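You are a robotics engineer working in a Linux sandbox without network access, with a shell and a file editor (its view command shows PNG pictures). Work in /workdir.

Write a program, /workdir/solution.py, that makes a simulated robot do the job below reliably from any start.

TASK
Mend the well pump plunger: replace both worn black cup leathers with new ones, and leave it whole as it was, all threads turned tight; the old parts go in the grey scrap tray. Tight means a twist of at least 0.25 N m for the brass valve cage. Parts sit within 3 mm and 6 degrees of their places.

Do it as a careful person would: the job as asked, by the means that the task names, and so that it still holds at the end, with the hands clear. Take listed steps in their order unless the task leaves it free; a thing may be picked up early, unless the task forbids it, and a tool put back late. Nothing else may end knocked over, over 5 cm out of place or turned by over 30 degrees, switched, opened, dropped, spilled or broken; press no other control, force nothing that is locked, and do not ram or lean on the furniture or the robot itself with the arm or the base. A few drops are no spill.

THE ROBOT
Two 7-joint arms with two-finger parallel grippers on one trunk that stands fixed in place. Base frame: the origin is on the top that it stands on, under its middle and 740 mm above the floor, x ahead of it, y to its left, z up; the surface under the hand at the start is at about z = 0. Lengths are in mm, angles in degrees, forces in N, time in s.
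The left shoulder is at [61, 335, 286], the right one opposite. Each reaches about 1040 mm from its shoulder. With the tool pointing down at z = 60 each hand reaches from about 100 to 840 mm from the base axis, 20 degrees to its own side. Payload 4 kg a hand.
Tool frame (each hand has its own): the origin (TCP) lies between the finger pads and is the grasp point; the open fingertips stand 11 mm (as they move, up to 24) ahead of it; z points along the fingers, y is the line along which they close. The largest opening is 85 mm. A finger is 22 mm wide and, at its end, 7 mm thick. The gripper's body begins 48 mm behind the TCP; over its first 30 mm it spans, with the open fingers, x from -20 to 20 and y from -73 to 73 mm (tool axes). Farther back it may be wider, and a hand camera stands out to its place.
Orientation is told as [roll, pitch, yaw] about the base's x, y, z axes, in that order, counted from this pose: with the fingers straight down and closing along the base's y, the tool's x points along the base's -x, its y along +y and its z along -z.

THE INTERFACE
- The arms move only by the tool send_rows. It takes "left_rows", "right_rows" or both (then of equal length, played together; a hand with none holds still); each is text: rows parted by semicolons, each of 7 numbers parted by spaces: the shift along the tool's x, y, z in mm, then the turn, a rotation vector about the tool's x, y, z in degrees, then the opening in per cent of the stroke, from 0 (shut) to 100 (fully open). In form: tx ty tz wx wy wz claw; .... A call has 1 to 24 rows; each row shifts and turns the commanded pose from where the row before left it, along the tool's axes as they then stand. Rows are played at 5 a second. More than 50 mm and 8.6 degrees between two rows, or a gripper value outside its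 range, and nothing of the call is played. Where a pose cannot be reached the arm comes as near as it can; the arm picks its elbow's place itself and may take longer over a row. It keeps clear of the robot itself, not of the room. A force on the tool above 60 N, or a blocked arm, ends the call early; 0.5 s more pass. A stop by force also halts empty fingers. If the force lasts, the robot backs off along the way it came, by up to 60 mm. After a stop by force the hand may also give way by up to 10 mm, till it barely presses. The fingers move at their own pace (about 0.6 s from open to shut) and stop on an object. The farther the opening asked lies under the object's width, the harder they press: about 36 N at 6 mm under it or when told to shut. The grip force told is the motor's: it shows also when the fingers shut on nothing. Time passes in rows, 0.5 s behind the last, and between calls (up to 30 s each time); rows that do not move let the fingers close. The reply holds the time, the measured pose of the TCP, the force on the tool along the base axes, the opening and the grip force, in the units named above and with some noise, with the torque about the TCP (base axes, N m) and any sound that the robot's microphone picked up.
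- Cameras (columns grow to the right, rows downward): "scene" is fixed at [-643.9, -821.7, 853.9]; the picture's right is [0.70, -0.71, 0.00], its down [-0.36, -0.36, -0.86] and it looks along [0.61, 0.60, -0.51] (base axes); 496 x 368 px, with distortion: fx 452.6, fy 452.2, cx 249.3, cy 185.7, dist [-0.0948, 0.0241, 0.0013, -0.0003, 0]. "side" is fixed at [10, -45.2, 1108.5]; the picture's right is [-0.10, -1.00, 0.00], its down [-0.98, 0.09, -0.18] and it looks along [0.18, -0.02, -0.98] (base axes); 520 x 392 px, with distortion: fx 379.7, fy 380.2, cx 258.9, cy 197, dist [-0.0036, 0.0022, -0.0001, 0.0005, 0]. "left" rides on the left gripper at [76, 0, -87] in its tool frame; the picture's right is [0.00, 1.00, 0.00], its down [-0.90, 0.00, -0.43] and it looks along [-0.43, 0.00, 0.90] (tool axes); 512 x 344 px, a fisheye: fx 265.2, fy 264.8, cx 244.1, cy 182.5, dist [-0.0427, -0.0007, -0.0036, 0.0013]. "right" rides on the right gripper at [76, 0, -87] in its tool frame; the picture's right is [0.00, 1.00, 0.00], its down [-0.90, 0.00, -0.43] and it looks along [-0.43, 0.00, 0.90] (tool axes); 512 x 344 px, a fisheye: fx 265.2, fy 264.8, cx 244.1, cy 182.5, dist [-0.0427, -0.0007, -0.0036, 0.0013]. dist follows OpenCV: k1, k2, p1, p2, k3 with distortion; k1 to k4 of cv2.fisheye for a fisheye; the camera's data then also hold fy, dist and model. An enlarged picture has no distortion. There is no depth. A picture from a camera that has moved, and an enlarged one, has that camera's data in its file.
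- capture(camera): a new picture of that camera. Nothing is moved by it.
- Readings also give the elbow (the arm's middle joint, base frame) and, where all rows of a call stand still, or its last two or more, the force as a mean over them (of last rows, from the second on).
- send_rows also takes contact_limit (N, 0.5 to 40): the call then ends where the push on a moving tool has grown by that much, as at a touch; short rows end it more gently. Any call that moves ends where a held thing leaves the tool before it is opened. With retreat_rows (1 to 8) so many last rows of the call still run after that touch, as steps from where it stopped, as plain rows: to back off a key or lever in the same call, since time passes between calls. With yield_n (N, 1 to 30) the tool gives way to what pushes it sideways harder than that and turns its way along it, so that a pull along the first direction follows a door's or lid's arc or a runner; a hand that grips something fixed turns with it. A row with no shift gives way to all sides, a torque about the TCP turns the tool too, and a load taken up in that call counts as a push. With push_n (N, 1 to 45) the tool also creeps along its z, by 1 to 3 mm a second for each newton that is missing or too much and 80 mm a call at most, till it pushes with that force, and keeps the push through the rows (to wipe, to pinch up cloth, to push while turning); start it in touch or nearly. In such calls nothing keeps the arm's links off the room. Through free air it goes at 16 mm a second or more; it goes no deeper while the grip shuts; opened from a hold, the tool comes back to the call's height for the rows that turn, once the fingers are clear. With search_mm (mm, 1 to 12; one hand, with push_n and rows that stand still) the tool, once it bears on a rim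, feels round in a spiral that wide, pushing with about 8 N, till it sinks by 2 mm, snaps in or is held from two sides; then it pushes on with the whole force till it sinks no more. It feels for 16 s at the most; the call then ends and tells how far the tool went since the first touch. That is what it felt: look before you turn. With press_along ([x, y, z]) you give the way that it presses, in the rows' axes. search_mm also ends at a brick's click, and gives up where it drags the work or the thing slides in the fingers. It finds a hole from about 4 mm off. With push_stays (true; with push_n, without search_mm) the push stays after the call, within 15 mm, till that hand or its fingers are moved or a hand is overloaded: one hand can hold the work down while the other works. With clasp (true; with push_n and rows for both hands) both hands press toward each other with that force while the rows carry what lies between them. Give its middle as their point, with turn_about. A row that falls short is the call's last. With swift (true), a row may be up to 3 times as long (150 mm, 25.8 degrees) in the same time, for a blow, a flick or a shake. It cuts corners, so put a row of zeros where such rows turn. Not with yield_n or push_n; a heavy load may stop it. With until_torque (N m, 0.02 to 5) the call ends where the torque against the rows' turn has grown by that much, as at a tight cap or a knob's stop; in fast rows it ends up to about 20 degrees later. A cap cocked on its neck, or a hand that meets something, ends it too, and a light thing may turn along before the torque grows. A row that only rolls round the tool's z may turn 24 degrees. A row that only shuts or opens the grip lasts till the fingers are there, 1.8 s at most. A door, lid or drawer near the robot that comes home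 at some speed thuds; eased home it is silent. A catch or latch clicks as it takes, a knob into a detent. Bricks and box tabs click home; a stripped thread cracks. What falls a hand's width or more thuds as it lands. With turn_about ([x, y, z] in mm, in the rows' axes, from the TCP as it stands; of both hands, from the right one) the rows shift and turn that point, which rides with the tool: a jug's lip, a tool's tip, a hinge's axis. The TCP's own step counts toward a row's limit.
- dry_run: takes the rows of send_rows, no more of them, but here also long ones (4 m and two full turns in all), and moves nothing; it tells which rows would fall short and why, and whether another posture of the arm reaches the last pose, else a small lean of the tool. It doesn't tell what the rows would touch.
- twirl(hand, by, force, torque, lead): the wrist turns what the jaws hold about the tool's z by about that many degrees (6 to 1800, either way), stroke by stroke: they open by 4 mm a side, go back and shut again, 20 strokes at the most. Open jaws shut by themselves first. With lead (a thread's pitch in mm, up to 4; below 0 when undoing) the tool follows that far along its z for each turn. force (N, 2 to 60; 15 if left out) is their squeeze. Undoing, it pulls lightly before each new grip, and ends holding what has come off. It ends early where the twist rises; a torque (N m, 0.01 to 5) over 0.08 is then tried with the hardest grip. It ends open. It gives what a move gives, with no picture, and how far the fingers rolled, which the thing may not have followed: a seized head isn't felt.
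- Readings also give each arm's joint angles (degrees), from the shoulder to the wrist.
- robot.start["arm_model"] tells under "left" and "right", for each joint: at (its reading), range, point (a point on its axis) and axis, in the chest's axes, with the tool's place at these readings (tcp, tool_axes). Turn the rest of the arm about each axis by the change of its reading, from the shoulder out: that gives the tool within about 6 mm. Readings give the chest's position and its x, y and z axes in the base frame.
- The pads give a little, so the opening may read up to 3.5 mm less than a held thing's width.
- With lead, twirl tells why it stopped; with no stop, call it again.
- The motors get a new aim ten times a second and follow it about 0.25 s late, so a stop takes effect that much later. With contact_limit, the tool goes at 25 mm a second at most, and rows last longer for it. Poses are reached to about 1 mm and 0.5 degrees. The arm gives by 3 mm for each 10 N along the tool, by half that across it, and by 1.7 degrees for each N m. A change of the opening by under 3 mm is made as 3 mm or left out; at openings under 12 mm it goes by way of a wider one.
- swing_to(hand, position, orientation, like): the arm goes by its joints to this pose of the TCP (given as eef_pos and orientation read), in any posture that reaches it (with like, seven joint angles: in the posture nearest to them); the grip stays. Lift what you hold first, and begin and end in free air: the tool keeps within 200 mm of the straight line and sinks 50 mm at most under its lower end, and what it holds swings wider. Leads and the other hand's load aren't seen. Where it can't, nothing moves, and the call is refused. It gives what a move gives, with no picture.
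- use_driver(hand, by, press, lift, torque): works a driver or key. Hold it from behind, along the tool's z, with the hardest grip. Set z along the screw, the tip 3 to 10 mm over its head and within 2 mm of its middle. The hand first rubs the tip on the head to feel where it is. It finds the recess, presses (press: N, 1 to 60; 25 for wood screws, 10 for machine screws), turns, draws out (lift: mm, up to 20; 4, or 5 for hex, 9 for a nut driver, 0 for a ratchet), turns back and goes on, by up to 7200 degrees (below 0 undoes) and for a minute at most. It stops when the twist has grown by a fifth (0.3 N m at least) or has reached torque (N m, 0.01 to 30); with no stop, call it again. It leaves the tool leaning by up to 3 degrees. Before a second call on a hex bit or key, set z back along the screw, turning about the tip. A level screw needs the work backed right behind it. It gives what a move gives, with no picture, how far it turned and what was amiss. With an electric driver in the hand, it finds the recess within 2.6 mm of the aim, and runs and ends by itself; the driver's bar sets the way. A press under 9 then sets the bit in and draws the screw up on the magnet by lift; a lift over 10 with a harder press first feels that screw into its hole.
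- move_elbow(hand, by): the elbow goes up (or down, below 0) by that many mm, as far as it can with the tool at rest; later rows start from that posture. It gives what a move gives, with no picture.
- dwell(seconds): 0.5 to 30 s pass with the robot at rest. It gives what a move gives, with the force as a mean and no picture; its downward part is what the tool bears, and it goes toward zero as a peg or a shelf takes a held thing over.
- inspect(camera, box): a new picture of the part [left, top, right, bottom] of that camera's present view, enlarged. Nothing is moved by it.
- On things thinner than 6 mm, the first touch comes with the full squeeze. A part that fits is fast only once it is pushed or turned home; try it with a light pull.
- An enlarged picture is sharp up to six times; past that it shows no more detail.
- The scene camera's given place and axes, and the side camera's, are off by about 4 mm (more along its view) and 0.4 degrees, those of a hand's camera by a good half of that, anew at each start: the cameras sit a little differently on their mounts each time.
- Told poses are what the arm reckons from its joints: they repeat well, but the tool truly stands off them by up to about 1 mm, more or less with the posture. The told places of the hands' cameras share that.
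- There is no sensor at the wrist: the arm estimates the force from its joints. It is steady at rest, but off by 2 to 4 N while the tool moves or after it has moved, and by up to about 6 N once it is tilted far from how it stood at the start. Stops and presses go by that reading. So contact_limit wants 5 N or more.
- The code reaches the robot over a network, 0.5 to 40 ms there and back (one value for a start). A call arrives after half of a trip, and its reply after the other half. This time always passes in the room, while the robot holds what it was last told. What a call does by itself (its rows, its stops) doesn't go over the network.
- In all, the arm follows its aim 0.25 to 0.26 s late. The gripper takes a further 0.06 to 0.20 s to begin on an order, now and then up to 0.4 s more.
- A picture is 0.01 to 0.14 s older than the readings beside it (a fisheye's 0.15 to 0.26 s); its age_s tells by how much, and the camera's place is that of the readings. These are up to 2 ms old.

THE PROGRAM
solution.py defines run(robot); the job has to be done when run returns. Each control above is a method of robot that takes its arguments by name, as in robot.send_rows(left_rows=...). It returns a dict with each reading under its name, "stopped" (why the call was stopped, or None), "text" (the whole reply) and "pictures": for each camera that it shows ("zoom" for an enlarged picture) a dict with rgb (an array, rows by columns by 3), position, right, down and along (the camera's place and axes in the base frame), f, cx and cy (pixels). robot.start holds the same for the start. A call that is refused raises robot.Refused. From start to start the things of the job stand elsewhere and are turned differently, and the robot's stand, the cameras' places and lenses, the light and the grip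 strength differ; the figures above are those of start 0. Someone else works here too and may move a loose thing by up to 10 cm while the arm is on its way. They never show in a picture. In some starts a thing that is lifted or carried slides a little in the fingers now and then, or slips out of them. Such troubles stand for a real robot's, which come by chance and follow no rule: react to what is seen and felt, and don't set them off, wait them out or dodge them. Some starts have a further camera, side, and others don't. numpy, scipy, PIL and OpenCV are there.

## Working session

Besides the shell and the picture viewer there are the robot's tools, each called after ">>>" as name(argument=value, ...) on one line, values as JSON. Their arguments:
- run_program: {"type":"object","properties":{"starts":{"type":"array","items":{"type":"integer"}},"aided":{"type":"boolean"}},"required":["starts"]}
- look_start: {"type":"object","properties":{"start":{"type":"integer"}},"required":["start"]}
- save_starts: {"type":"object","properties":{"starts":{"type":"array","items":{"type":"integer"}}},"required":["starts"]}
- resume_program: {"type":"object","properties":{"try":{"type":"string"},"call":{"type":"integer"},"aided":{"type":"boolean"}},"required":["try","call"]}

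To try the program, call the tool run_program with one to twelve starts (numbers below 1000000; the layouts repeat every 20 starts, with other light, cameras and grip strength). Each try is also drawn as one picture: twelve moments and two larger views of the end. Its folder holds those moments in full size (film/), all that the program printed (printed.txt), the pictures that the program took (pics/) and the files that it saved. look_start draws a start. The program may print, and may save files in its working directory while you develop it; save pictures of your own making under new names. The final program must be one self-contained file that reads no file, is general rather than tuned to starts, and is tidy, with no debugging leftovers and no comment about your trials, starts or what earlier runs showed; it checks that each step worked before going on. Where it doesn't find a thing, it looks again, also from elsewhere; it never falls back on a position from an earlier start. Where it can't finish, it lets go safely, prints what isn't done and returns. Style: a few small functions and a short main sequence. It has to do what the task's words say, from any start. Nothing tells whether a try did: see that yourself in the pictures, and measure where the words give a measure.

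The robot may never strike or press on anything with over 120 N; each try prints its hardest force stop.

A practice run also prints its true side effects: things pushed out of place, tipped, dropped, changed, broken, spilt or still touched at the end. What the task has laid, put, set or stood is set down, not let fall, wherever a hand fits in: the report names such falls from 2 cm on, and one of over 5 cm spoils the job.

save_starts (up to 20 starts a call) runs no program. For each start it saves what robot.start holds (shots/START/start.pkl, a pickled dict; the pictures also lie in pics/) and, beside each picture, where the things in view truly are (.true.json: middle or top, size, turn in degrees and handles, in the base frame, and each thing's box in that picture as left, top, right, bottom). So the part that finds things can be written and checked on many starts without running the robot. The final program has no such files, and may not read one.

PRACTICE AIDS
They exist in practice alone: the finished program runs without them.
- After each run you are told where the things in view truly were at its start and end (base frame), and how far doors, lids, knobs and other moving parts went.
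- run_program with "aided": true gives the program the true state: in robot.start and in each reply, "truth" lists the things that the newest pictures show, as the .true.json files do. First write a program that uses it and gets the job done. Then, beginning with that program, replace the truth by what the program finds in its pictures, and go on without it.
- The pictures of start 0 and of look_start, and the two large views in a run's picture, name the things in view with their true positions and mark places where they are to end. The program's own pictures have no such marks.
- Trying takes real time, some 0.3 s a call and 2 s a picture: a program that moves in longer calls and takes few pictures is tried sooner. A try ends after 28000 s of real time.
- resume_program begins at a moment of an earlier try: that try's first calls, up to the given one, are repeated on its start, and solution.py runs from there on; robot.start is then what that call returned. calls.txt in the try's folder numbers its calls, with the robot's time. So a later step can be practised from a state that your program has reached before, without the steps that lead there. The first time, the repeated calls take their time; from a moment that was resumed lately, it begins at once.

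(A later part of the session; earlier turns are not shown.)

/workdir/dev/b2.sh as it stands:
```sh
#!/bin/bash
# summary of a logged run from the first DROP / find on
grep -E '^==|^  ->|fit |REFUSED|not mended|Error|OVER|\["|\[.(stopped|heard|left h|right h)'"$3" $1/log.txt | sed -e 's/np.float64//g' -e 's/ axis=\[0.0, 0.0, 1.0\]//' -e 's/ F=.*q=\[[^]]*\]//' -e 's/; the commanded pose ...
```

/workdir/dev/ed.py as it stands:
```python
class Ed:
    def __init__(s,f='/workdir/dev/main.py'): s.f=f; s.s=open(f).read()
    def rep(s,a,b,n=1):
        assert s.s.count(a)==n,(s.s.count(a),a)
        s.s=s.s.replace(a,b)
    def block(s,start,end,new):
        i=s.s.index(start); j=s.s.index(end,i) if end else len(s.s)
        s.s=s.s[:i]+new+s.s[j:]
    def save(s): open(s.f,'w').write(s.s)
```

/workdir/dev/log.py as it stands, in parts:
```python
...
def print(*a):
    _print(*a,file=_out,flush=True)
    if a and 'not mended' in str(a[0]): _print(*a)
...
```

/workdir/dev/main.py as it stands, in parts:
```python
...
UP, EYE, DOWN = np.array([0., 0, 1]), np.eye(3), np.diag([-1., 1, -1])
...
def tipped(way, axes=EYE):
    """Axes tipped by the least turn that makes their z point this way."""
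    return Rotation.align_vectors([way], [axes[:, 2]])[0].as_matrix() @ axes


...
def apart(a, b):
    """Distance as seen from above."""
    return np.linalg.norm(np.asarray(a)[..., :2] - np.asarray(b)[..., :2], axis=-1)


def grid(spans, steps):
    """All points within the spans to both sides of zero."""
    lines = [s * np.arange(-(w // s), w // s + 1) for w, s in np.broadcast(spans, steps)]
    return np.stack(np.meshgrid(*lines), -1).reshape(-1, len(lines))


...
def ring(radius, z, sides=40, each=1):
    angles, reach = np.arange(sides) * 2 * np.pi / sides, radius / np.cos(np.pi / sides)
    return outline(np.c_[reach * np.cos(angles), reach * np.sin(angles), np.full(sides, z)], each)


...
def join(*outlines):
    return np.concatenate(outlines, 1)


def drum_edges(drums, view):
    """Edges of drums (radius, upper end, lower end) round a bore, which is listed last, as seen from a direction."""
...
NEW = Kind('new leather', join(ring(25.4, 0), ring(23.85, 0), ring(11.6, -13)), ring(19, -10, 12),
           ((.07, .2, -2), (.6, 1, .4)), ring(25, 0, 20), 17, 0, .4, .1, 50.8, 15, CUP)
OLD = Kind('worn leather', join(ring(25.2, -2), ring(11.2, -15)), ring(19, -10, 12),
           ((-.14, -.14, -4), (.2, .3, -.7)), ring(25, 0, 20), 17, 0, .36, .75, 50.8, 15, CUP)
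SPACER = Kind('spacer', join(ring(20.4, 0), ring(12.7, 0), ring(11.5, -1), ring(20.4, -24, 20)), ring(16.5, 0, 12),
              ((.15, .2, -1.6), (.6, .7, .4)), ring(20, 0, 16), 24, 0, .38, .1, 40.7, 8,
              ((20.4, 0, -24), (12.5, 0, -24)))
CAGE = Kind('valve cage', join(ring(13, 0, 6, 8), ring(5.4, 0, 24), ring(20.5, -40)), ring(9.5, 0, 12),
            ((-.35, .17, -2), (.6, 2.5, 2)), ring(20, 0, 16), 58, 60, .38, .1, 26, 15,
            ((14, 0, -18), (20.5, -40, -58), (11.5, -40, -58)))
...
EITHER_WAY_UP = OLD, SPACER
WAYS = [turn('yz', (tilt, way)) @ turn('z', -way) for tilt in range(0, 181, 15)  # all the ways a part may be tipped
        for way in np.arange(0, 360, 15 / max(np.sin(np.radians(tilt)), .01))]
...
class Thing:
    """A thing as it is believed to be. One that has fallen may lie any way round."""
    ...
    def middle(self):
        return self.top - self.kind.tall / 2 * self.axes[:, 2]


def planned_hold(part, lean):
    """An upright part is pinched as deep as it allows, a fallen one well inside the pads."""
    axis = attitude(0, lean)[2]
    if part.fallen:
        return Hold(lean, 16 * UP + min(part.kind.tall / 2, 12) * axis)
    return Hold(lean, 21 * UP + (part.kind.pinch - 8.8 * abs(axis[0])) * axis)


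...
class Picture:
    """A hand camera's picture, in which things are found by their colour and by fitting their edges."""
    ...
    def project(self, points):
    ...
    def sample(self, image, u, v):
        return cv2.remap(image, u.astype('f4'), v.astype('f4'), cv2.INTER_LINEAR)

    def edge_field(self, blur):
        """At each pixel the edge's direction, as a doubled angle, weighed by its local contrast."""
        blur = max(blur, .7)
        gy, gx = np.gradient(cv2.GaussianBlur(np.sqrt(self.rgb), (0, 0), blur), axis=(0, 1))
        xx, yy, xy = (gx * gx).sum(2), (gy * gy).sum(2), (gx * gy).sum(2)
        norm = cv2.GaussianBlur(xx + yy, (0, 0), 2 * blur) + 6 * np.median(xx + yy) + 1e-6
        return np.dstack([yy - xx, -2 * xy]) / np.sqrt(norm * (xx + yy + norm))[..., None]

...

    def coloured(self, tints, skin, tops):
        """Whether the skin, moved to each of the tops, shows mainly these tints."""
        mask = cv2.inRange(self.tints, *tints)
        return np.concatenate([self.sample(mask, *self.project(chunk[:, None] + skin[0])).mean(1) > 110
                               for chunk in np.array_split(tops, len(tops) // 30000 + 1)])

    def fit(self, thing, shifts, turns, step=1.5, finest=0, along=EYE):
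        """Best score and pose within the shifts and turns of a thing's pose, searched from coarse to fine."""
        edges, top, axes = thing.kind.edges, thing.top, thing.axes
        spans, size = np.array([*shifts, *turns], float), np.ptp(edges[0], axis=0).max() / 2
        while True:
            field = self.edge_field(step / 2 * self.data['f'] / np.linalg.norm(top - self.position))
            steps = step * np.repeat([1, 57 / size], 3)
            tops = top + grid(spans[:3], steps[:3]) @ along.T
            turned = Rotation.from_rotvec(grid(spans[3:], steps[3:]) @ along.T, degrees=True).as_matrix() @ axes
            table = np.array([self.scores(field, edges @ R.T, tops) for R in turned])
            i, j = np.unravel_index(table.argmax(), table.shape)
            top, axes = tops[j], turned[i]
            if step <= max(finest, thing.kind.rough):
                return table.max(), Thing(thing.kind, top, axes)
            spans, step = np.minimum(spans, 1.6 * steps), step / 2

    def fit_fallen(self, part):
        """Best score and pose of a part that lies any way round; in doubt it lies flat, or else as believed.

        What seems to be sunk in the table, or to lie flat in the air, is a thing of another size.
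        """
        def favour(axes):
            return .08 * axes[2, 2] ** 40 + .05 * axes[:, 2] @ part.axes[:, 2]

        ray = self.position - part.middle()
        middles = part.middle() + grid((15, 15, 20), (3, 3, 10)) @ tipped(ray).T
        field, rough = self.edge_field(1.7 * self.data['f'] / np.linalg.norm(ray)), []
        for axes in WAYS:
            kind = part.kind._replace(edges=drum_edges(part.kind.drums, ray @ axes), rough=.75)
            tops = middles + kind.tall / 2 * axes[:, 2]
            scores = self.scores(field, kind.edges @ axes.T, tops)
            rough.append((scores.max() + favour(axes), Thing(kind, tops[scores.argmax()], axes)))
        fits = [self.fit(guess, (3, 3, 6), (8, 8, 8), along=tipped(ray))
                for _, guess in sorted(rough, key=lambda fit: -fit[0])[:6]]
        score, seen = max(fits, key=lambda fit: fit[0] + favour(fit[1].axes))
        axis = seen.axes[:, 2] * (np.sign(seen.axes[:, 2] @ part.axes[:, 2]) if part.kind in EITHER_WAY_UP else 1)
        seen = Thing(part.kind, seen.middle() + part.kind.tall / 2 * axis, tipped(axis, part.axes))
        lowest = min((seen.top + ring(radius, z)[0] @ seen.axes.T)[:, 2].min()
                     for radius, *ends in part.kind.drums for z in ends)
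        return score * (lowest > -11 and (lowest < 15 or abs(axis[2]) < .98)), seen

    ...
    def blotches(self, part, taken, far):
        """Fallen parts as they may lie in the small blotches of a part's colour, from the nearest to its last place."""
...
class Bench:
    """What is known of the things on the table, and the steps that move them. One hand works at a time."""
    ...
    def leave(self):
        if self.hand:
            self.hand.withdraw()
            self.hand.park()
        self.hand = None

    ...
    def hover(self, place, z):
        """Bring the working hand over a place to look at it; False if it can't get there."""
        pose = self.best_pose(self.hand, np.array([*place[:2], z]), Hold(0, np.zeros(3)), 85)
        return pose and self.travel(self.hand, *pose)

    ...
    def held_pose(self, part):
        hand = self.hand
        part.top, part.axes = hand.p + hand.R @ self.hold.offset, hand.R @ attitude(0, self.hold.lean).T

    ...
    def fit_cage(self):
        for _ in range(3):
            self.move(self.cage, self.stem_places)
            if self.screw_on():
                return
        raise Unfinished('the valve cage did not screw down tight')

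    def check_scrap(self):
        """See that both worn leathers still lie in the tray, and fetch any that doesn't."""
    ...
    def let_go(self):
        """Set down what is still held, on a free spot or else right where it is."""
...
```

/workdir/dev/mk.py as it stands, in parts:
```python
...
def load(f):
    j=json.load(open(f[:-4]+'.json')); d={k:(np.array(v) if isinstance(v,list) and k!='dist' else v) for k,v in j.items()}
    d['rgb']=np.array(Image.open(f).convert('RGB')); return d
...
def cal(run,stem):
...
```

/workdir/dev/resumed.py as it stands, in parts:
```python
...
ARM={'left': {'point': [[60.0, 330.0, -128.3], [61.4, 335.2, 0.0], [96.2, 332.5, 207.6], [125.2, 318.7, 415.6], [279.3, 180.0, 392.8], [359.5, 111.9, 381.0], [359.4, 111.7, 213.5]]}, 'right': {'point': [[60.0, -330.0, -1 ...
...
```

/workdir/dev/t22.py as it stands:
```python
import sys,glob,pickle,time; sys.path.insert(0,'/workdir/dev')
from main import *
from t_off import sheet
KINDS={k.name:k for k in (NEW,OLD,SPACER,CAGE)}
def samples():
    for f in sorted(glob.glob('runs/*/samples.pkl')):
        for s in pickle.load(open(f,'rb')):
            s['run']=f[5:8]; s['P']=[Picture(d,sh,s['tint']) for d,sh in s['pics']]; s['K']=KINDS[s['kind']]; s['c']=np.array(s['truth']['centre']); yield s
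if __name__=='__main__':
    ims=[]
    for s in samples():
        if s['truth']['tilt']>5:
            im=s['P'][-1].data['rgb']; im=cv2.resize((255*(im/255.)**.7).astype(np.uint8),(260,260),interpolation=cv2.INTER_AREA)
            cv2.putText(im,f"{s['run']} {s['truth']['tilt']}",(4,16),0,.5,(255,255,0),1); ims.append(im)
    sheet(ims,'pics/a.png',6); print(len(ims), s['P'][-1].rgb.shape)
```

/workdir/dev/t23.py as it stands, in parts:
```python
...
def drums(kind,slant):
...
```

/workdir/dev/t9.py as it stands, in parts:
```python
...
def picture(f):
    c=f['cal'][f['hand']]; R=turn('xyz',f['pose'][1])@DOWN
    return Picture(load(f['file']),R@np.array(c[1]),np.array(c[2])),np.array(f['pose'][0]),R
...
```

```bash
cd /workdir; cat > dev/t42.py <<'E'
import sys,time,pickle,os; sys.path.insert(0,'/workdir/dev')
from t22 import samples
from main import *
import mk
def cases():
    rng=np.random.default_rng(1); out=[]
    for s in samples():
        K=s['K']
        for idx in (1,2):
            if len(s['P'])<=idx or s['truth']['tilt']<5: continue
            P=s['P'][idx]; ray=(s['c']-P.position)/np.linalg.norm(s['c']-P.position)
            g=s['c']+rng.uniform(-10,10,3)*(1,1,0)+ray*rng.uniform(-12,12)
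            out.append((f"{s['run']}_{idx}",K.name,s['pics'][idx][0],s['pics'][idx][1],s['tint'],g,s['c'],s['truth']['tilt']))
    T={'87':[((354,360,372,376,381,395,401,433,439,451),(265,-6,20),86),((459,463,469),(274,15,18),86),((365,406,457),None,0)],
       '89':[((356,364,370,384,389,401,407,447,451,456,468,472,478,489,495,503),(247,148,19),98),((522,526,538,547),(145,98,22),84),((358,360,375,421,426,432,437,516),None,0)]}
    for run,groups in T.items():
        c=mk.cal('runs/043_start'+run,[210,50])
        for ns,mid,tilt in groups:
            for n in ns:
                d=mk.load(f'runs/043_start{run}/pics/{n}_zoom.png'); h,w=d['rgb'].shape[:2]
                ray=d['along']+(w/2-d['cx'])/d['f']*d['right']+(h/2-d['cy'])/d['f']*d['down']; m=d['position']+ray*(22-d['position'][2])/ray[2]
                out.append((f'{run}_{n}','valve cage',d,0,np.array(c[0][2])/2+np.array(c[1][2])/2,m,mid and np.array(mid,float),tilt))
    return out
KINDS={k.name:k for k in (NEW,OLD,SPACER,CAGE)}
def one(c):
    name,kind,d,sh,tint,g,mid,tilt=c; K=KINDS[kind]; P=Picture(d,sh,tint)
    t=time.process_time(); sc,seen=P.fit_fallen(Thing(K,g+K.tall/2*UP,fallen=True)); t=time.process_time()-t
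    got=np.degrees(np.arccos(np.clip(seen.axes[2,2],-1,1)))
    if mid is None: return f"{name:7s} {kind:12s} NONE score {sc:.2f} cpu {t:.1f}"+('  BAD' if sc>K.least else '')
    dt=min(abs(got-tilt),abs(180-got-tilt)) if K in EITHER_WAY_UP else abs(got-tilt)
    return f"{name:7s} {kind:12s} tilt {tilt:3d} -> {got:3.0f} off {apart(g,mid):3.0f} err {np.round(seen.middle()-mid)} score {sc:.2f} cpu {t:.1f}"+('  BAD' if dt>12 or sc<K.least or apart(seen.middle(),mid)>9 else '')
if __name__=='__main__':
    if not os.path.exists('/tmp/cases.pkl'): pickle.dump(cases(),open('/tmp/cases.pkl','wb'))
    from multiprocessing import Pool
    cv2.setNumThreads(1)
    C=[c for c in pickle.load(open('/tmp/cases.pkl','rb')) if len(sys.argv)<2 or sys.argv[1] in c[1]]
    with Pool(2) as p: R=p.map(one,C,1)
    print('\n'.join(R)); print(sum('BAD' in r for r in R),'bad of',len(R))
E
cd dev; python3 - <<'E'
from ed import Ed
e=Ed()
e.block("    def coloured(self","    def fit(self",'''    def share(self, tints, points, tops):
        """The share of the points, moved to each of the tops, that shows these tints."""
        mask = cv2.inRange(self.tints, *tints)
        return np.concatenate([self.sample(mask, *self.project(chunk[:, None] + points)).mean(1) / 255
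                               for chunk in np.array_split(tops, len(tops) // 30000 + 1)])

    def coloured(self, tints, skin, tops):
        return self.share(tints, skin[0], tops) > .43

''')
e.block("        ray = self.position - part.middle()\n","        score, seen = max(fits",'''        ray = self.position - part.middle()
        middles = part.middle() + grid((21, 21, 20), (3, 3, 10)) @ tipped(ray).T
        flesh = join(*[ring(radius - 3, lower + 2, 12) for radius, _, lower in part.kind.drums[:-1]])[0]
        field, rough = self.edge_field(2 * self.data['f'] / np.linalg.norm(ray)), []
        for axes in WAYS:
            kind = part.kind._replace(edges=drum_edges(part.kind.drums, ray @ axes), rough=.75)
            tops = middles + kind.tall / 2 * axes[:, 2]
            shares = self.share(kind.tints, flesh @ axes.T, tops)
            tops, shares = tops[shares > shares.max() - .2], shares[shares > shares.max() - .2]
            scores = self.scores(field, kind.edges @ axes.T, tops) + shares / 2
            rough.append((scores.max() + favour(axes) / 2, Thing(kind, tops[scores.argmax()], axes)))
        fits = [self.fit(guess, (3, 3, 6), (8, 8, 8), along=tipped(ray))
                for _, guess in sorted(rough, key=lambda fit: -fit[0])[:8]]
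''')
e.save()
E
cd ..; time python3 dev/t42.py
```

```text
025_1   valve cage   tilt  98 ->  97 off  13 err [-0.  3. -7.] score 0.60 cpu 10.2
025_2   valve cage   tilt  98 ->  98 off   4 err [ 1.  2. -4.] score 0.59 cpu 11.4
025_1   worn leather tilt  35 ->  37 off   9 err [ 0. -1.  6.] score 0.55 cpu 6.4
025_2   worn leather tilt  35 ->  36 off   6 err [1. 1. 2.] score 0.59 cpu 5.6
025_1   spacer       tilt  29 ->  28 off   8 err [1. 0. 2.] score 0.97 cpu 6.5
025_2   spacer       tilt  29 ->  29 off   5 err [ 1. -0.  2.] score 1.05 cpu 5.6
026_1   valve cage   tilt  98 ->  96 off  11 err [-0. -0. -4.] score 0.54 cpu 8.7
026_2   valve cage   tilt  98 ->  99 off  11 err [-0. -0. -1.] score 0.63 cpu 9.6
026_1   spacer       tilt  90 ->  89 off   5 err [ 1. -1.  3.] score 0.86 cpu 5.0
026_2   spacer       tilt  90 ->  89 off  12 err [-0. -0. -1.] score 1.04 cpu 6.0
026_1   worn leather tilt  37 ->  35 off   8 err [-0.  0.  7.] score 0.71 cpu 6.1
026_2   worn leather tilt  37 ->  37 off   8 err [ 0. -2.  3.] score 0.84 cpu 6.5
027_1   valve cage   tilt  98 ->  91 off  10 err [ 4.  1. -6.] score 0.46 cpu 11.7
027_2   valve cage   tilt  98 ->  98 off   6 err [-0. -1. -0.] score 0.74 cpu 11.5
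027_1   spacer       tilt  90 ->  89 off  10 err [ 2.  1. -4.] score 0.85 cpu 5.6
027_2   spacer       tilt  90 ->  90 off  10 err [ 0.  1. -2.] score 0.93 cpu 5.2
028_1   valve cage   tilt  90 ->  82 off   7 err [ -3.   1. -10.] score 0.00 cpu 10.8  BAD
028_2   valve cage   tilt  90 ->  89 off  11 err [-0.  0.  0.] score 0.59 cpu 11.5
028_1   spacer       tilt 180 ->   1 off   8 err [-1. -1.  3.] score 0.91 cpu 5.7
028_2   spacer       tilt 180 ->   1 off  12 err [1. 0. 0.] score 0.92 cpu 5.5
028_1   worn leather tilt 180 ->   0 off   9 err [ 2. -3.  4.] score 0.97 cpu 5.7
028_2   worn leather tilt 180 ->   1 off  13 err [ 0. -1.  3.] score 0.89 cpu 6.9
028_1   new leather  tilt 180 -> 179 off   7 err [-1. -1.  4.] score 0.98 cpu 6.4
028_2   new leather  tilt 180 -> 178 off  11 err [ 1. -1.  3.] score 0.95 cpu 7.1
029_1   valve cage   tilt  96 ->  96 off   9 err [-0. -4.  0.] score 0.66 cpu 11.4
029_2   valve cage   tilt  96 ->  96 off   4 err [-0. -2. -1.] score 0.64 cpu 10.0
029_1   worn leather tilt  34 ->  17 off   8 err [-2. -6.  4.] score 0.60 cpu 6.9  BAD
029_2   worn leather tilt  34 ->  34 off  12 err [ 1.  1. -5.] score 0.59 cpu 6.3
030_1   valve cage   tilt  98 ->  99 off   5 err [ 0.  1. -2.] score 0.63 cpu 11.0
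030_2   valve cage   tilt  98 ->  97 off   3 err [ 0. -0. -1.] score 0.57 cpu 10.7
031_1   valve cage   tilt  97 ->  43 off   5 err [ -0. -25.   5.] score 0.00 cpu 9.7  BAD
031_1   worn leather tilt  18 ->  19 off   4 err [ 1. -1. -9.] score 0.87 cpu 5.5
031_2   worn leather tilt  18 ->  14 off   5 err [ 0. -1. -4.] score 0.88 cpu 6.0
031_1   spacer       tilt 180 ->   6 off  11 err [-1. -2.  3.] score 0.92 cpu 5.4
031_2   spacer       tilt 180 ->   1 off   9 err [-0. -1.  2.] score 0.91 cpu 5.2
031_1   worn leather tilt  13 ->  18 off   7 err [ 2. -4. 10.] score 0.86 cpu 6.0
031_2   worn leather tilt  13 ->  12 off   8 err [-1. -3.  7.] score 0.71 cpu 6.1
87_354  valve cage   tilt  86 ->  88 off  13 err [ 0. -3.  2.] score 0.57 cpu 9.9
87_360  valve cage   tilt  86 ->  86 off  16 err [-0. -3.  1.] score 0.57 cpu 10.8
87_372  valve cage   tilt  86 ->  86 off  26 err [ 0. -4.  3.] score 0.60 cpu 9.6
87_376  valve cage   tilt  86 ->  87 off  15 err [-0. -3.  2.] score 0.64 cpu 10.3
87_381  valve cage   tilt  86 ->  87 off  13 err [ 0. -3.  1.] score 0.58 cpu 9.8
87_395  valve cage   tilt  86 ->  86 off   3 err [ 2.  3. -3.] score 0.69 cpu 9.8
87_401  valve cage   tilt  86 ->  86 off  25 err [ 1.  2. -1.] score 0.71 cpu 9.8
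87_433  valve cage   tilt  86 ->  85 off   8 err [ 2.  2. -1.] score 0.69 cpu 11.1
87_439  valve cage   tilt  86 ->   5 off   7 err [ -8.   0. -17.] score 0.00 cpu 10.7  BAD
87_451  valve cage   tilt  86 ->  87 off   6 err [10. 17. -1.] score 0.56 cpu 11.3  BAD
87_459  valve cage   tilt  86 ->  79 off  12 err [-4.  6. 14.] score 0.42 cpu 9.4
87_463  valve cage   tilt  86 ->  94 off   6 err [ 2. -1. -5.] score 0.46 cpu 11.1
87_469  valve cage   tilt  86 ->  86 off   7 err [ 0. -4. -0.] score 0.48 cpu 10.6
87_365  valve cage   NONE score 0.27 cpu 9.4
87_406  valve cage   NONE score 0.00 cpu 10.3
87_457  valve cage   NONE score 0.00 cpu 11.6
89_356  valve cage   tilt  98 ->  98 off  19 err [ 0. -4. -7.] score 0.71 cpu 10.9
89_364  valve cage   tilt  98 ->  96 off   6 err [ -0.  -6. -12.] score 0.00 cpu 10.2  BAD
89_370  valve cage   tilt  98 ->  98 off  22 err [-0. -4. -6.] score 0.65 cpu 10.6
89_384  valve cage   tilt  98 ->  98 off   6 err [ 0. -5. -7.] score 0.60 cpu 10.5
89_389  valve cage   tilt  98 ->  98 off  22 err [-0. -4. -7.] score 0.63 cpu 10.6
89_401  valve cage   tilt  98 -> 100 off  11 err [1. 2. 2.] score 0.62 cpu 11.4
89_407  valve cage   tilt  98 ->  99 off  21 err [1. 2. 1.] score 0.64 cpu 11.4
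89_447  valve cage   tilt  98 ->  98 off  14 err [ 1.  1. -2.] score 0.66 cpu 10.4
89_451  valve cage   tilt  98 ->  99 off   9 err [0. 3. 1.] score 0.58 cpu 11.8
89_456  valve cage   tilt  98 ->  97 off  19 err [-0.  1.  3.] score 0.61 cpu 12.1
89_468  valve cage   tilt  98 ->  93 off  16 err [-1. -1. -6.] score 0.48 cpu 11.6
89_472  valve cage   tilt  98 ->  98 off   6 err [-0. -5. -8.] score 0.59 cpu 11.8
89_478  valve cage   tilt  98 ->  98 off  22 err [-0. -4. -6.] score 0.64 cpu 11.3
89_489  valve cage   tilt  98 ->  99 off  11 err [0. 2. 1.] score 0.64 cpu 11.1
89_495  valve cage   tilt  98 ->  97 off  21 err [0. 0. 3.] score 0.58 cpu 11.8
89_503  valve cage   tilt  98 ->  99 off  18 err [ 4.  1. -3.] score 0.70 cpu 10.9
89_522  valve cage   tilt  84 ->  89 off  18 err [ -1.  -7. -13.] score 0.00 cpu 11.2  BAD
89_526  valve cage   tilt  84 ->  84 off   5 err [ 1. -2. -4.] score 0.74 cpu 10.4
89_538  valve cage   tilt  84 ->  85 off   2 err [3. 1. 1.] score 0.70 cpu 11.0
89_547  valve cage   tilt  84 ->  85 off  10 err [-1.  0.  3.] score 0.65 cpu 9.8
89_358  valve cage   NONE score 0.20 cpu 12.1
89_360  valve cage   NONE score 0.34 cpu 9.8
89_375  valve cage   NONE score 0.31 cpu 10.4
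89_421  valve cage   NONE score 0.22 cpu 10.8
89_426  valve cage   NONE score 0.26 cpu 11.1
89_432  valve cage   NONE score 0.26 cpu 10.0
89_437  valve cage   NONE score 0.20 cpu 10.3
89_516  valve cage   NONE score 0.00 cpu 13.3
7 bad of 81
real	6m33.897s
user	12m46.013s
sys	0m0.636s
```

```bash
cd /workdir/dev; python3 - <<'E'
from ed import Ed
e=Ed()
e.rep("np.linalg.norm([spin, *tilt]) / 8","np.linalg.norm(tilt + spin * UP) / 8")
e.rep("""        return score * (lowest > -11 and (lowest < 15 or abs(axis[2]) < .98)), seen
""","""        seen.top = seen.top + max(-lowest, 0) * ray / ray[2]
        return score * (lowest > -16 and (lowest < 15 or abs(axis[2]) < .98)), seen
""")
e.rep("""                yield from (guess for guess in picture.blotches(thing, taken, far) if self.hover(guess.top, 160))
""","""                yield from picture.blotches(thing, taken, far)
""")
e.rep("doubt = .1 if guess.fallen else 0","doubt = .05 if guess.fallen else 0")
e.save()
E
cat > real.py <<'E'


# ================= development: resume where the cage fell for real
CAL={87:[[[210.14, 50.7], [-2.76, -1.13, -2.72], [0.09, -0.01, 5.12]], [[210.02, 49.26], [-1.41, -0.68, -1.12], [0.13, -0.01, 4.94]]],
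     89:[[[209.91, 50.4], [2.69, -0.15, -4.99], [0.08, 0.0, 4.88]], [[210.35, 50.53], [1.98, 1.14, 2.63], [0.07, 0.0, 4.93]]]}
def run(robot):
    st=robot.start; st.setdefault('arm_model',ARM)
    left=apart(st['left_eef_pos'],(210,50))<apart(st['right_eef_pos'],(210,50))
    b=Bench(robot)
    for h,c in zip(b.hands,CAL[87 if left else 89]): h.stem,h.mount_error,h.table_tint=map(np.array,c)
    b.hand=h=b.hands[int(left)]; h.claw=17
    for t,top in zip([b.vise,b.tray,*b.old,*b.new,b.spacer],[(210,50,8),(220,-200,33),(221,-240,21),(221,-165,21),(210,50,65),(210,50,93),(210,50,76)]): t.top,t.lost=np.array(top,float),False
    b.hold=planned_hold(b.cage,0); b.held=b.cage; b.cage.lost=True; b.held_pose(b.cage)
    try:
        b.fit_cage(); b.check_scrap()
    except (Unfinished, robot.Refused) as trouble:
        print('The plunger is not mended:', trouble)
        b.let_go()
    b.leave()
E
cd ..; cat dev/main.py dev/resumed.py dev/real.py dev/log.py > solution.py
```

```text
(no output)
```

>>> resume_program(try="043_start87", call=308, aided=true)

```text
start 87: the program ran to its end; ended at 829 s after 249 calls; force stops 0; side effects: none; picture: runs/045_start87/film.png
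truly, at the start (base frame, mm): new tan cup leather middle [299.0, 141.0, 9.0], turned 88.0 degrees; bronze spacer middle [210.0, 50.0, 64.0], turned -90.0 degrees; new tan cup leather middle [67.0, 218.0, 9.0], turned 104.0 degrees; brass valve cage middle [210.0, 50.0, 109.0], turned -90.0 degrees; worn black cup leather middle [210.0, 50.0, 57.0], turned -90.0 degrees; worn black cup leather middle [210.0, 50.0, 84.0], turned -90.0 degrees; well scrap top [220.0, -200.0, 4.0], turned -90.0 degrees; pump cylinder middle [610.0, 500.0, 135.0], turned -90.0 degrees; pump plunger leaflet middle [570.0, -48.0, 133.0], turned -94.0 degrees; grey scrap tray middle [220.0, -200.0, 17.0], turned -90.0 degrees
truly, at the end (base frame, mm): new tan cup leather middle [210.0, 49.0, 56.0], turned 87.0 degrees; bronze spacer middle [210.0, 49.0, 64.0], turned -90.0 degrees; new tan cup leather middle [210.0, 49.0, 84.0], turned 44.0 degrees; brass valve cage middle [210.0, 50.0, 109.0], turned -178.0 degrees; worn black cup leather middle [221.0, -240.0, 13.0], turned -46.0 degrees; worn black cup leather middle [220.0, -166.0, 13.0], turned -104.0 degrees; well scrap top [220.0, -200.0, 4.0], turned -90.0 degrees
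```

>>> resume_program(try="043_start89", call=311, aided=true)

```text
start 89: the program ran to its end; ended at 748 s after 235 calls; force stops 0; side effects: none; picture: runs/046_start89/film.png
truly, at the start (base frame, mm): new tan cup leather middle [101.0, 115.0, 9.0], turned 85.0 degrees; bronze spacer middle [210.0, 50.0, 64.0], turned -90.0 degrees; new tan cup leather middle [181.0, 324.0, 9.0], turned 49.0 degrees; brass valve cage middle [210.0, 50.0, 109.0], turned -90.0 degrees; worn black cup leather middle [210.0, 50.0, 57.0], turned -90.0 degrees; worn black cup leather middle [210.0, 50.0, 84.0], turned -90.0 degrees; well scrap top [220.0, -200.0, 4.0], turned -90.0 degrees; pump cylinder middle [610.0, 500.0, 135.0], turned -90.0 degrees; pump plunger leaflet middle [577.0, 167.0, 133.0], turned -85.0 degrees; grey scrap tray middle [220.0, -200.0, 17.0], turned -90.0 degrees
truly, at the end (base frame, mm): new tan cup leather middle [210.0, 51.0, 56.0], turned 128.0 degrees; bronze spacer middle [210.0, 50.0, 64.0], turned -149.0 degrees; new tan cup leather middle [209.0, 50.0, 84.0], turned -169.0 degrees; brass valve cage middle [210.0, 50.0, 109.0], turned 2.0 degrees; worn black cup leather middle [219.0, -239.0, 13.0], turned -48.0 degrees; worn black cup leather middle [222.0, -163.0, 13.0], turned -104.0 degrees; well scrap top [220.0, -200.0, 4.0], turned -90.0 degrees
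```

```bash
cd /workdir; awk '/screw_on|grip_cage/{exit} {print}' runs/045_start87/log.txt | sed -e 's/np.float64//g' -e 's/ M=[^]]*\]//' -e 's/ q=\[[^]]*\]//' -e 's/; the commanded pose.*//' -e 's/ tint=[^]]*\]//' -e 's/ cpu=.*//' -e 's/   */ /g' -e 's/ (left hand)//; s/ (right hand)//; s/the force on the tool changed by as much as was asked.*/touch/' | cut -c1-170 | head -150
```

```text
 TRUTH new tan cup leather [([210.0, 49.0, 57.0], 87.0, 0), ([210.0, 49.0, 85.0], 44.0, 0)]
 TRUTH bronze spacer [([210.0, 49.0, 64.0], -90.0, 0)]
 TRUTH brass valve cage [([266.0, -7.0, 22.0], -127.0, 86)]
 TRUTH worn black cup leather [([221.0, -240.0, 13.0], -46.0, 0), ([220.0, -166.0, 13.0], -104.0, 0)]
 TRUTH grey scrap tray [([220.0, -200.0, 17.0], -90.0, 0)]
 TRUTH pump plunger leaflet [([570.0, -48.0, 133.0], -94.0, 0)]
 1 r capture __init__<__init__
 2 l capture __init__<__init__
== move valve cage
== find valve cage
 3 l go<travel<hover t=402.9 p=[300.6, -42.6, 300.5] o=[-0.3, 0.2, 74.8] F=[-0.4, -1.4, -0.5] w=17.6 
 5 l capture view<sightings<find
 fit valve cage from [285.0, -20.0, 58.0] -> [284.4, -20.0, 58.0] yaw=0.0 axis=[0.0, 0.0, 1.0] score=0.24
 7 l inspect zoom<look<find
 fit FALLEN valve cage from [273.4, -12.4, 22.0] -> [266.3, -7.6, 23.1] axis=[-0.82, 0.57, 0.09] score=0.45
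 9 l inspect zoom<look<find
 fit FALLEN valve cage from [250.9, 4.7, 22.0] -> [266.5, -8.0, 23.4] axis=[-0.81, 0.57, 0.11] score=0.48
 11 l inspect zoom<look<find
 fit FALLEN valve cage from [214.0, 40.0, 22.0] -> [201.8, 62.0, 30.6] axis=[0.08, -0.03, 1.0] score=0.27
 13 l inspect zoom<look<find
 fit FALLEN valve cage from [601.6, -382.2, 22.0] -> [622.4, -399.9, 31.4] axis=[-0.02, -0.13, 0.99] score=0.17
 14 l go<travel<lookouts t=455.1 p=[270.5, 90.5, 400.4] o=[0.0, 10.1, 90.1] F=[0.1, -1.0, -0.7] w=17.6 
 16 l capture view<sightings<find
 fit valve cage from [280.0, -20.0, 58.0] -> [279.4, -19.4, 58.0] yaw=35.2 axis=[0.0, 0.0, 1.0] score=0.33
 18 l inspect zoom<look<find
 fit valve cage from [279.4, -19.4, 58.0] -> [278.7, -17.0, 58.0] yaw=52.5 axis=[0.0, 0.0, 1.0] score=0.22
 20 l inspect zoom<look<find
 fit FALLEN valve cage from [274.8, -15.1, 22.0] -> [266.3, -7.5, 22.7] axis=[-0.81, 0.58, 0.08] score=0.61
 -> find found
 -> grasp ('left', 165, -90)
 21 l go<travel<take t=472.9 p=[257.0, 6.0, 199.6] o=[21.0, -4.8, 144.0] F=[-0.1, -0.4, -1.9] w=40.4 
 22 l go<travel<take t=474.0 p=[256.5, 6.4, 118.7] o=[21.0, -4.8, 143.9] F=[0.2, -1.6, 0.1] w=40.4 
 24 l inspect zoom<look<still_there
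 fit FALLEN valve cage from [266.3, -7.5, 22.7] -> [266.5, -5.5, 25.4] axis=[-0.79, 0.58, 0.18] score=0.38
 25 l go<take<move t=485.4 p=[259.0, 6.7, 71.6] o=[20.9, -4.2, 144.3] F=[-1.2, -1.6, -0.1] w=40.4 
 26 l go<lower<take t=486.7 p=[259.3, 7.5, 57.2] o=[21.0, -10.2, 144.1] F=[-0.8, -0.9, -0.3] w=40.4 
 27 l go<lower<take t=488.0 p=[257.7, 7.0, 43.3] o=[20.8, -10.7, 143.7] F=[-0.1, -0.8, -0.7] w=40.4 
 28 l grip<take<move t=489.2 p=[257.6, 6.1, 44.5] o=[21.5, -10.9, 143.5] F=[-0.1, -1.6, 1.9] w=26.0 
 TRUTH brass valve cage [([266.0, -9.0, 23.0], -129.0, 85)]
 29 l go<rise<take t=490.8 p=[257.0, 6.7, 147.2] o=[20.6, -10.5, 143.9] F=[-1.0, -0.3, -1.2] w=17.6 ['stopped in row 6: the held thing left the tool
 TRUTH brass valve cage [([304.0, -60.0, 20.0], -131.0, 92)]
 30 l grip<take<move t=491.7 p=[257.4, 6.5, 147.6] o=[20.7, -10.5, 143.9] F=[0.0, -1.4, -1.4] w=40.4 
 TRUTH brass valve cage [([304.0, -60.0, 20.0], -132.0, 92)]
 -> take False
== find valve cage
 31 l go<rise<travel t=493.3 p=[257.1, 6.8, 200.0] o=[20.7, -10.3, 143.9] F=[-0.8, 0.4, 0.2] w=84.8 
 32 l go<travel<hover t=495.8 p=[244.2, 11.1, 300.1] o=[0.2, 0.2, 74.8] F=[0.3, -0.6, -0.9] w=84.8 
 34 l capture view<sightings<find
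 fit valve cage from [300.0, -57.5, 58.0] -> [300.0, -57.5, 58.0] yaw=36.0 axis=[0.0, 0.0, 1.0] score=0.27
 fit valve cage from [582.5, 462.5, 58.0] -> [582.5, 462.5, 58.0] yaw=6.0 axis=[0.0, 0.0, 1.0] score=0.22
 fit valve cage from [557.5, 430.0, 58.0] -> [557.5, 431.9, 58.0] yaw=40.3 axis=[0.0, 0.0, 1.0] score=0.21
 36 l inspect zoom<look<find
 fit valve cage from [300.0, -57.5, 58.0] -> [299.2, -57.0, 58.0] yaw=38.6 axis=[0.0, 0.0, 1.0] score=0.22
 38 l inspect zoom<look<find
 fit FALLEN valve cage from [299.8, -57.4, 22.0] -> [304.0, -61.3, 20.2] axis=[0.71, -0.7, -0.02] score=0.62
 -> find found
 -> grasp ('right', 315, -75)
 39 l go<withdraw<leave t=512.8 p=[270.0, 90.4, 400.6] o=[0.1, 10.2, 90.1] F=[0.2, -0.6, -0.7] w=84.8 
 40 l swing<park<leave t=518.0 p=[259.9, 419.5, 500.0] o=[-0.2, -0.1, 143.4] F=[-0.2, -1.1, -0.5] w=84.8 
 41 r swing<use<travel t=521.6 p=[269.6, -89.5, 400.5] o=[0.1, 9.8, -90.2] F=[0.1, -0.8, 0.1] w=85.2 
 42 r go<travel<take t=523.3 p=[319.2, -76.2, 198.8] o=[-0.5, 16.3, -44.6] F=[-0.4, -0.3, 0.3] w=40.4 
 43 r go<travel<take t=524.5 p=[319.3, -75.8, 115.8] o=[-0.4, 16.2, -44.8] F=[0.1, -0.3, 1.0] w=40.4 
 TRUTH tallow crock [([600.0, -410.0, 36.0], -90.0, 0)]
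 45 r inspect zoom<look<still_there
 fit FALLEN valve cage from [304.0, -61.3, 20.2] -> [304.0, -59.9, 20.2] axis=[0.71, -0.71, -0.02] score=0.68
 46 r go<take<move t=539.0 p=[319.2, -75.1, 63.2] o=[-0.5, 16.2, -44.7] F=[-0.3, -0.2, 0.6] w=40.4 
 47 r go<lower<take t=540.3 p=[320.0, -74.3, 48.8] o=[-0.2, 15.7, -44.7] F=[0.4, 0.3, 0.8] w=40.4 
 48 r go<lower<take t=541.6 p=[318.7, -75.6, 35.8] o=[-0.2, 16.1, -45.1] F=[1.4, -0.4, 0.6] w=40.4 
 49 r grip<take<move t=542.8 p=[318.4, -75.4, 35.6] o=[-0.2, 16.1, -45.0] F=[0.5, -0.3, 1.3] w=26.0 
 TRUTH brass valve cage [([297.0, -55.0, 21.0], -135.0, 90)]
 50 r go<rise<take t=544.9 p=[319.0, -74.8, 189.6] o=[-0.5, 16.0, -45.1] F=[0.8, 0.4, -2.1] w=26.0 
 TRUTH brass valve cage [([298.0, -54.0, 174.0], -140.0, 87)]
 -> take True
 51 r go<rise<carry t=545.9 p=[319.1, -75.2, 220.0] o=[-0.5, 16.0, -45.2] F=[-0.1, 0.7, -1.8] w=26.0 
 TRUTH brass valve cage [([298.0, -55.0, 204.0], -140.0, 87)]
 52 r go<carry<put t=549.0 p=[284.9, 170.1, 220.7] o=[0.3, -60.0, 0.3] F=[-2.4, -0.7, -3.3] w=26.0 
 TRUTH brass valve cage [([295.0, 170.0, 187.0], -149.0, 6)]
 53 r go<set_down<put t=550.5 p=[286.5, 169.6, 98.3] o=[0.4, -60.0, -0.5] F=[-2.0, -2.1, -3.3] w=26.0 
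 TRUTH brass valve cage [([296.0, 170.0, 65.0], -150.0, 6)]
 54 r go<lower<set_down t=551.9 p=[285.8, 170.6, 85.3] o=[-0.4, -60.1, 0.2] F=[-1.6, -2.0, -2.7] w=26.0 
 TRUTH brass valve cage [([296.0, 170.0, 52.0], -150.0, 6)]
 55 r go<lower<set_down t=553.2 p=[286.4, 170.1, 71.0] o=[-0.5, -60.1, 0.2] F=[-1.3, -1.3, -2.5] w=26.0 
 TRUTH brass valve cage [([296.0, 170.0, 37.0], -150.0, 6)]
 56 r go<lower<set_down t=554.7 p=[286.0, 169.3, 64.7] o=[0.4, -59.9, 0.0] F=[-1.6, -1.2, -0.6] w=26.0 ["stopped in row 4: touch
 TRUTH brass valve cage [([296.0, 169.0, 31.0], -149.0, 6)]
 -> set_down True
 57 r grip<put<move t=555.6 p=[286.0, 169.3, 64.6] o=[0.4, -59.9, 0.0] F=[-1.4, -0.8, -0.5] w=40.4 
 TRUTH brass valve cage [([293.0, 169.0, 29.0], -150.0, 0)]
 58 r go<rise<put t=556.7 p=[285.6, 168.9, 145.1] o=[0.5, -59.7, -0.5] F=[-1.7, -1.6, -2.6] w=40.4 
 60 r inspect zoom<look<put
 fit valve cage from [299.9, 169.4, 58.0] -> [293.9, 170.1, 58.0] yaw=-0.4 axis=[0.0, 0.0, 1.0] score=0.78
 -> put True
== find valve cage
 61 r go<rise<travel t=559.4 p=[285.9, 169.8, 200.1] o=[-0.2, -60.2, 0.2] F=[-1.4, -1.9, -1.4] w=85.2 
 62 r go<travel<hover t=562.6 p=[294.3, 170.4, 299.6] o=[-0.3, -0.2, -75.2] F=[0.5, 0.5, -1.3] w=85.2 
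 64 r capture view<sightings<find
 fit valve cage from [292.5, 170.0, 58.0] -> [291.9, 170.6, 58.0] yaw=1.7 axis=[0.0, 0.0, 1.0] score=0.67
 fit valve cage from [582.5, 482.5, 58.0] -> [582.5, 483.1, 58.0] yaw=18.0 axis=[0.0, 0.0, 1.0] score=0.31
 66 r inspect zoom<look<find
 fit valve cage from [291.9, 170.6, 58.0] -> [292.4, 170.2, 58.0] yaw=-0.1 axis=[0.0, 0.0, 1.0] score=0.82
 -> find found
 -> grasp ('right', 300, 0)
 67 r go<travel<take t=567.0 p=[292.7, 170.2, 199.8] o=[0.1, -0.1, -60.3] F=[-1.1, 0.4, -0.7] w=40.4 
 68 r go<travel<take t=568.0 p=[292.5, 170.9, 144.4] o=[0.0, 0.3, -59.8] F=[-0.6, 0.1, 0.4] w=40.4 
 70 r inspect zoom<look<still_there
 fit valve cage from [292.4, 170.2, 58.0] -> [293.4, 169.9, 58.0] yaw=-0.1 axis=[0.0, 0.0, 1.0] score=0.81
 71 r go<take<move t=570.1 p=[292.9, 170.0, 91.2] o=[0.2, 0.1, -60.2] F=[-0.8, -0.6, -0.2] w=40.4 
 73 r inspect zoom<look<still_there
 fit valve cage from [293.4, 169.9, 58.0] -> [293.5, 169.9, 58.0] yaw=-0.6 axis=[0.0, 0.0, 1.0] score=0.75
 74 r go<lower<take t=572.7 p=[294.2, 170.1, 77.8] o=[-0.2, -0.2, -60.7] F=[-0.3, -0.6, 0.4] w=40.4 
 75 r go<lower<take t=574.1 p=[292.8, 169.4, 64.0] o=[-0.1, -0.2, -60.7] F=[0.3, -0.5, -0.5] w=40.4 
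 76 r grip<take<move t=575.2 p=[292.9, 169.7, 65.5] o=[0.1, -0.1, -60.7] F=[-0.7, -0.9, 2.2] w=26.0 
 TRUTH brass valve cage [([292.0, 170.0, 29.0], -151.0, 0)]
 77 r go<rise<take t=576.9 p=[293.1, 169.7, 179.2] o=[-0.1, 0.1, -60.3] F=[0.3, 0.0, -2.7] w=26.0 
 TRUTH brass valve cage [([292.0, 170.0, 143.0], -150.0, 0)]
 -> take True
 78 r go<carry<put t=578.8 p=[210.4, 50.7, 181.0] o=[-0.2, 0.1, -75.3] F=[0.6, 0.6, -2.9] w=26.0 
 TRUTH brass valve cage [([210.0, 50.0, 145.0], -165.0, 0)]
 TRUTH brass valve cage [([210.0, 51.0, 144.0], -165.0, 0)]
 80 r inspect zoom<look_in_hand<set_down
 fit valve cage from [210.5, 50.8, 182.5] -> [210.9, 50.0, 171.6] yaw=-75.2 axis=[0.01, -0.0, 1.0] score=0.72
 -> look_in_hand ((-0.3), [-0.83, 0.21, 8.88])
 81 r go<set_down<put t=581.2 p=[208.4, 51.1, 176.1] o=[0.2, 0.0, -74.7] F=[1.3, 0.3, -2.9] w=26.0 
 TRUTH brass valve cage [([208.0, 51.0, 140.0], -165.0, 0)]
 82 r go<lower<set_down t=582.6 p=[210.4, 51.4, 161.3] o=[0.3, -0.4, -75.2] F=[-0.6, 0.1, -2.3] w=26.0 
 TRUTH brass valve cage [([210.0, 51.0, 125.0], -165.0, 0)]
 83 r go<lower<set_down t=583.8 p=[210.2, 50.8, 154.6] o=[-0.1, -0.4, -75.2] F=[0.1, 0.4, -2.6] w=26.0 ["stopped in row 4: touch
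 TRUTH brass valve cage [([210.0, 50.0, 118.0], -165.0, 0)]
 -> set_down True
 84 r grip<put<move t=584.8 p=[210.0, 51.8, 154.5] o=[-0.1, -0.4, -75.2] F=[-0.2, 0.0, -0.6] w=40.4 
 85 r go<rise<put t=586.1 p=[209.9, 51.2, 235.2] o=[0.1, -0.3, -74.8] F=[-0.2, -0.5, -0.8] w=40.4 
 87 r inspect zoom<look<put
 fit valve cage from [210.1, 50.7, 147.0] -> [210.2, 50.9, 147.5] yaw=-75.5 axis=[0.0, 0.0, 1.0] score=0.79
 -> put True
 -> move done
```

```bash
cd /workdir; bash dev/b2.sh runs/046_start89 170 '|TRUTH brass' | head -60
```

```text
 TRUTH brass valve cage [([246.0, 147.0, 18.0], -56.0, 98)]
== move valve cage
== find valve cage
 fit valve cage from [265.0, 157.5, 58.0] -> [265.6, 157.5, 58.0] yaw=47.2 score=0.38
 fit valve cage from [590.0, 477.5, 58.0] -> [589.4, 477.5, 58.0] yaw=7.7 score=0.30
 fit valve cage from [265.6, 157.5, 58.0] -> [266.8, 157.2, 58.0] yaw=47.2 score=0.20
 fit valve cage from [589.4, 477.5, 58.0] -> [585.8, 480.4, 58.0] yaw=-9.5 score=0.15
 fit FALLEN valve cage from [252.4, 149.7, 22.0] -> [246.7, 147.0, 19.7] axis=[-0.88, -0.45, -0.15] score=0.66
 -> find found
 -> grasp ('right', 45, 60)
 fit FALLEN valve cage from [246.7, 147.0, 19.7] -> [245.6, 146.8, 18.7] axis=[-0.89, -0.43, -0.14] score=0.66
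 TRUTH brass valve cage [([246.0, 147.0, 18.0], -57.0, 98)]
 TRUTH brass valve cage [([247.0, 146.0, 175.0], -57.0, 98)]
 -> take True
 TRUTH brass valve cage [([247.0, 146.0, 208.0], -57.0, 99)]
 TRUTH brass valve cage [([277.0, 169.0, 190.0], 76.0, 20)]
 TRUTH brass valve cage [([302.0, 170.0, 194.0], 31.0, 1)]
 TRUTH brass valve cage [([303.0, 169.0, 72.0], 31.0, 0)]
 TRUTH brass valve cage [([302.0, 170.0, 59.0], 30.0, 1)]
 TRUTH brass valve cage [([303.0, 170.0, 44.0], 31.0, 1)]
 TRUTH brass valve cage [([303.0, 170.0, 32.0], 31.0, 1)]
 28 r go<lower<set_down            t=465.8 p=[286.6, 170.5, 55.5] o=[-0.1, 60.1, 179.8] ["stopped in row 3: touch
 TRUTH brass valve cage [([303.0, 170.0, 29.0], 30.0, 1)]
 -> set_down True
 TRUTH brass valve cage [([303.0, 170.0, 29.0], 30.0, 0)]
 fit valve cage from [300.4, 170.5, 58.0] -> [303.1, 170.2, 58.0] yaw=-179.6 score=0.76
 -> put True
== find valve cage
 fit valve cage from [302.5, 170.0, 58.0] -> [301.9, 170.6, 58.0] yaw=1.7 score=0.65
 fit valve cage from [55.0, -560.0, 58.0] -> [55.0, -560.6, 58.0] yaw=19.7 score=0.23
 fit valve cage from [75.0, -502.5, 58.0] -> [74.4, -500.6, 58.0] yaw=50.5 score=0.22
 fit valve cage from [582.5, 485.0, 58.0] -> [581.2, 485.0, 58.0] yaw=33.5 score=0.22
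 fit valve cage from [301.9, 170.6, 58.0] -> [303.1, 170.1, 58.0] yaw=0.4 score=0.86
 -> find found
 -> grasp ('right', 300, 0)
 fit valve cage from [303.1, 170.1, 58.0] -> [302.7, 170.2, 58.0] yaw=0.4 score=0.86
 fit valve cage from [302.7, 170.2, 58.0] -> [302.8, 170.4, 58.0] yaw=0.4 score=0.83
 TRUTH brass valve cage [([303.0, 170.0, 29.0], 31.0, 0)]
 TRUTH brass valve cage [([302.0, 170.0, 144.0], 30.0, 0)]
 -> take True
 TRUTH brass valve cage [([210.0, 51.0, 145.0], 15.0, 0)]
 TRUTH brass valve cage [([210.0, 51.0, 144.0], 15.0, 0)]
 fit valve cage from [210.4, 50.9, 182.0] -> [210.3, 51.1, 172.8] yaw=-74.8 axis=[0.01, -0.0, 1.0] score=0.70
 -> look_in_hand ((-0.2), [0.22, -0.04, 7.19])
 TRUTH brass valve cage [([210.0, 50.0, 140.0], 15.0, 1)]
 TRUTH brass valve cage [([211.0, 50.0, 124.0], 15.0, 0)]
 55 r go<lower<set_down            t=495.5 p=[210.0, 49.7, 153.8] o=[0.2, -0.1, -74.8] ["stopped in row 3: touch
 TRUTH brass valve cage [([210.0, 50.0, 118.0], 15.0, 0)]
 -> set_down True
 fit valve cage from [209.9, 50.4, 147.0] -> [209.8, 50.2, 147.0] yaw=-74.0 score=0.86
 -> put True
 -> move done
 TRUTH brass valve cage [([210.0, 50.0, 118.0], 16.0, 0)]
 TRUTH brass valve cage [([210.0, 50.0, 117.0], -164.0, 0)]
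 fit valve cage from [209.9, 50.4, 147.0] -> [209.9, 50.3, 145.7] yaw=166.2 score=0.81
 TRUTH brass valve cage [([210.0, 50.0, 116.0], 16.0, 0)]
 fit valve cage from [209.9, 50.4, 145.7] -> [209.7, 50.2, 144.5] yaw=166.2 score=0.81
 TRUTH brass valve cage [([210.0, 50.0, 115.0], -164.0, 0)]
 fit valve cage from [209.9, 50.4, 144.5] -> [209.8, 50.2, 144.0] yaw=166.3 score=0.82
 TRUTH brass valve cage [([210.0, 50.0, 114.0], 16.0, 0)]
```

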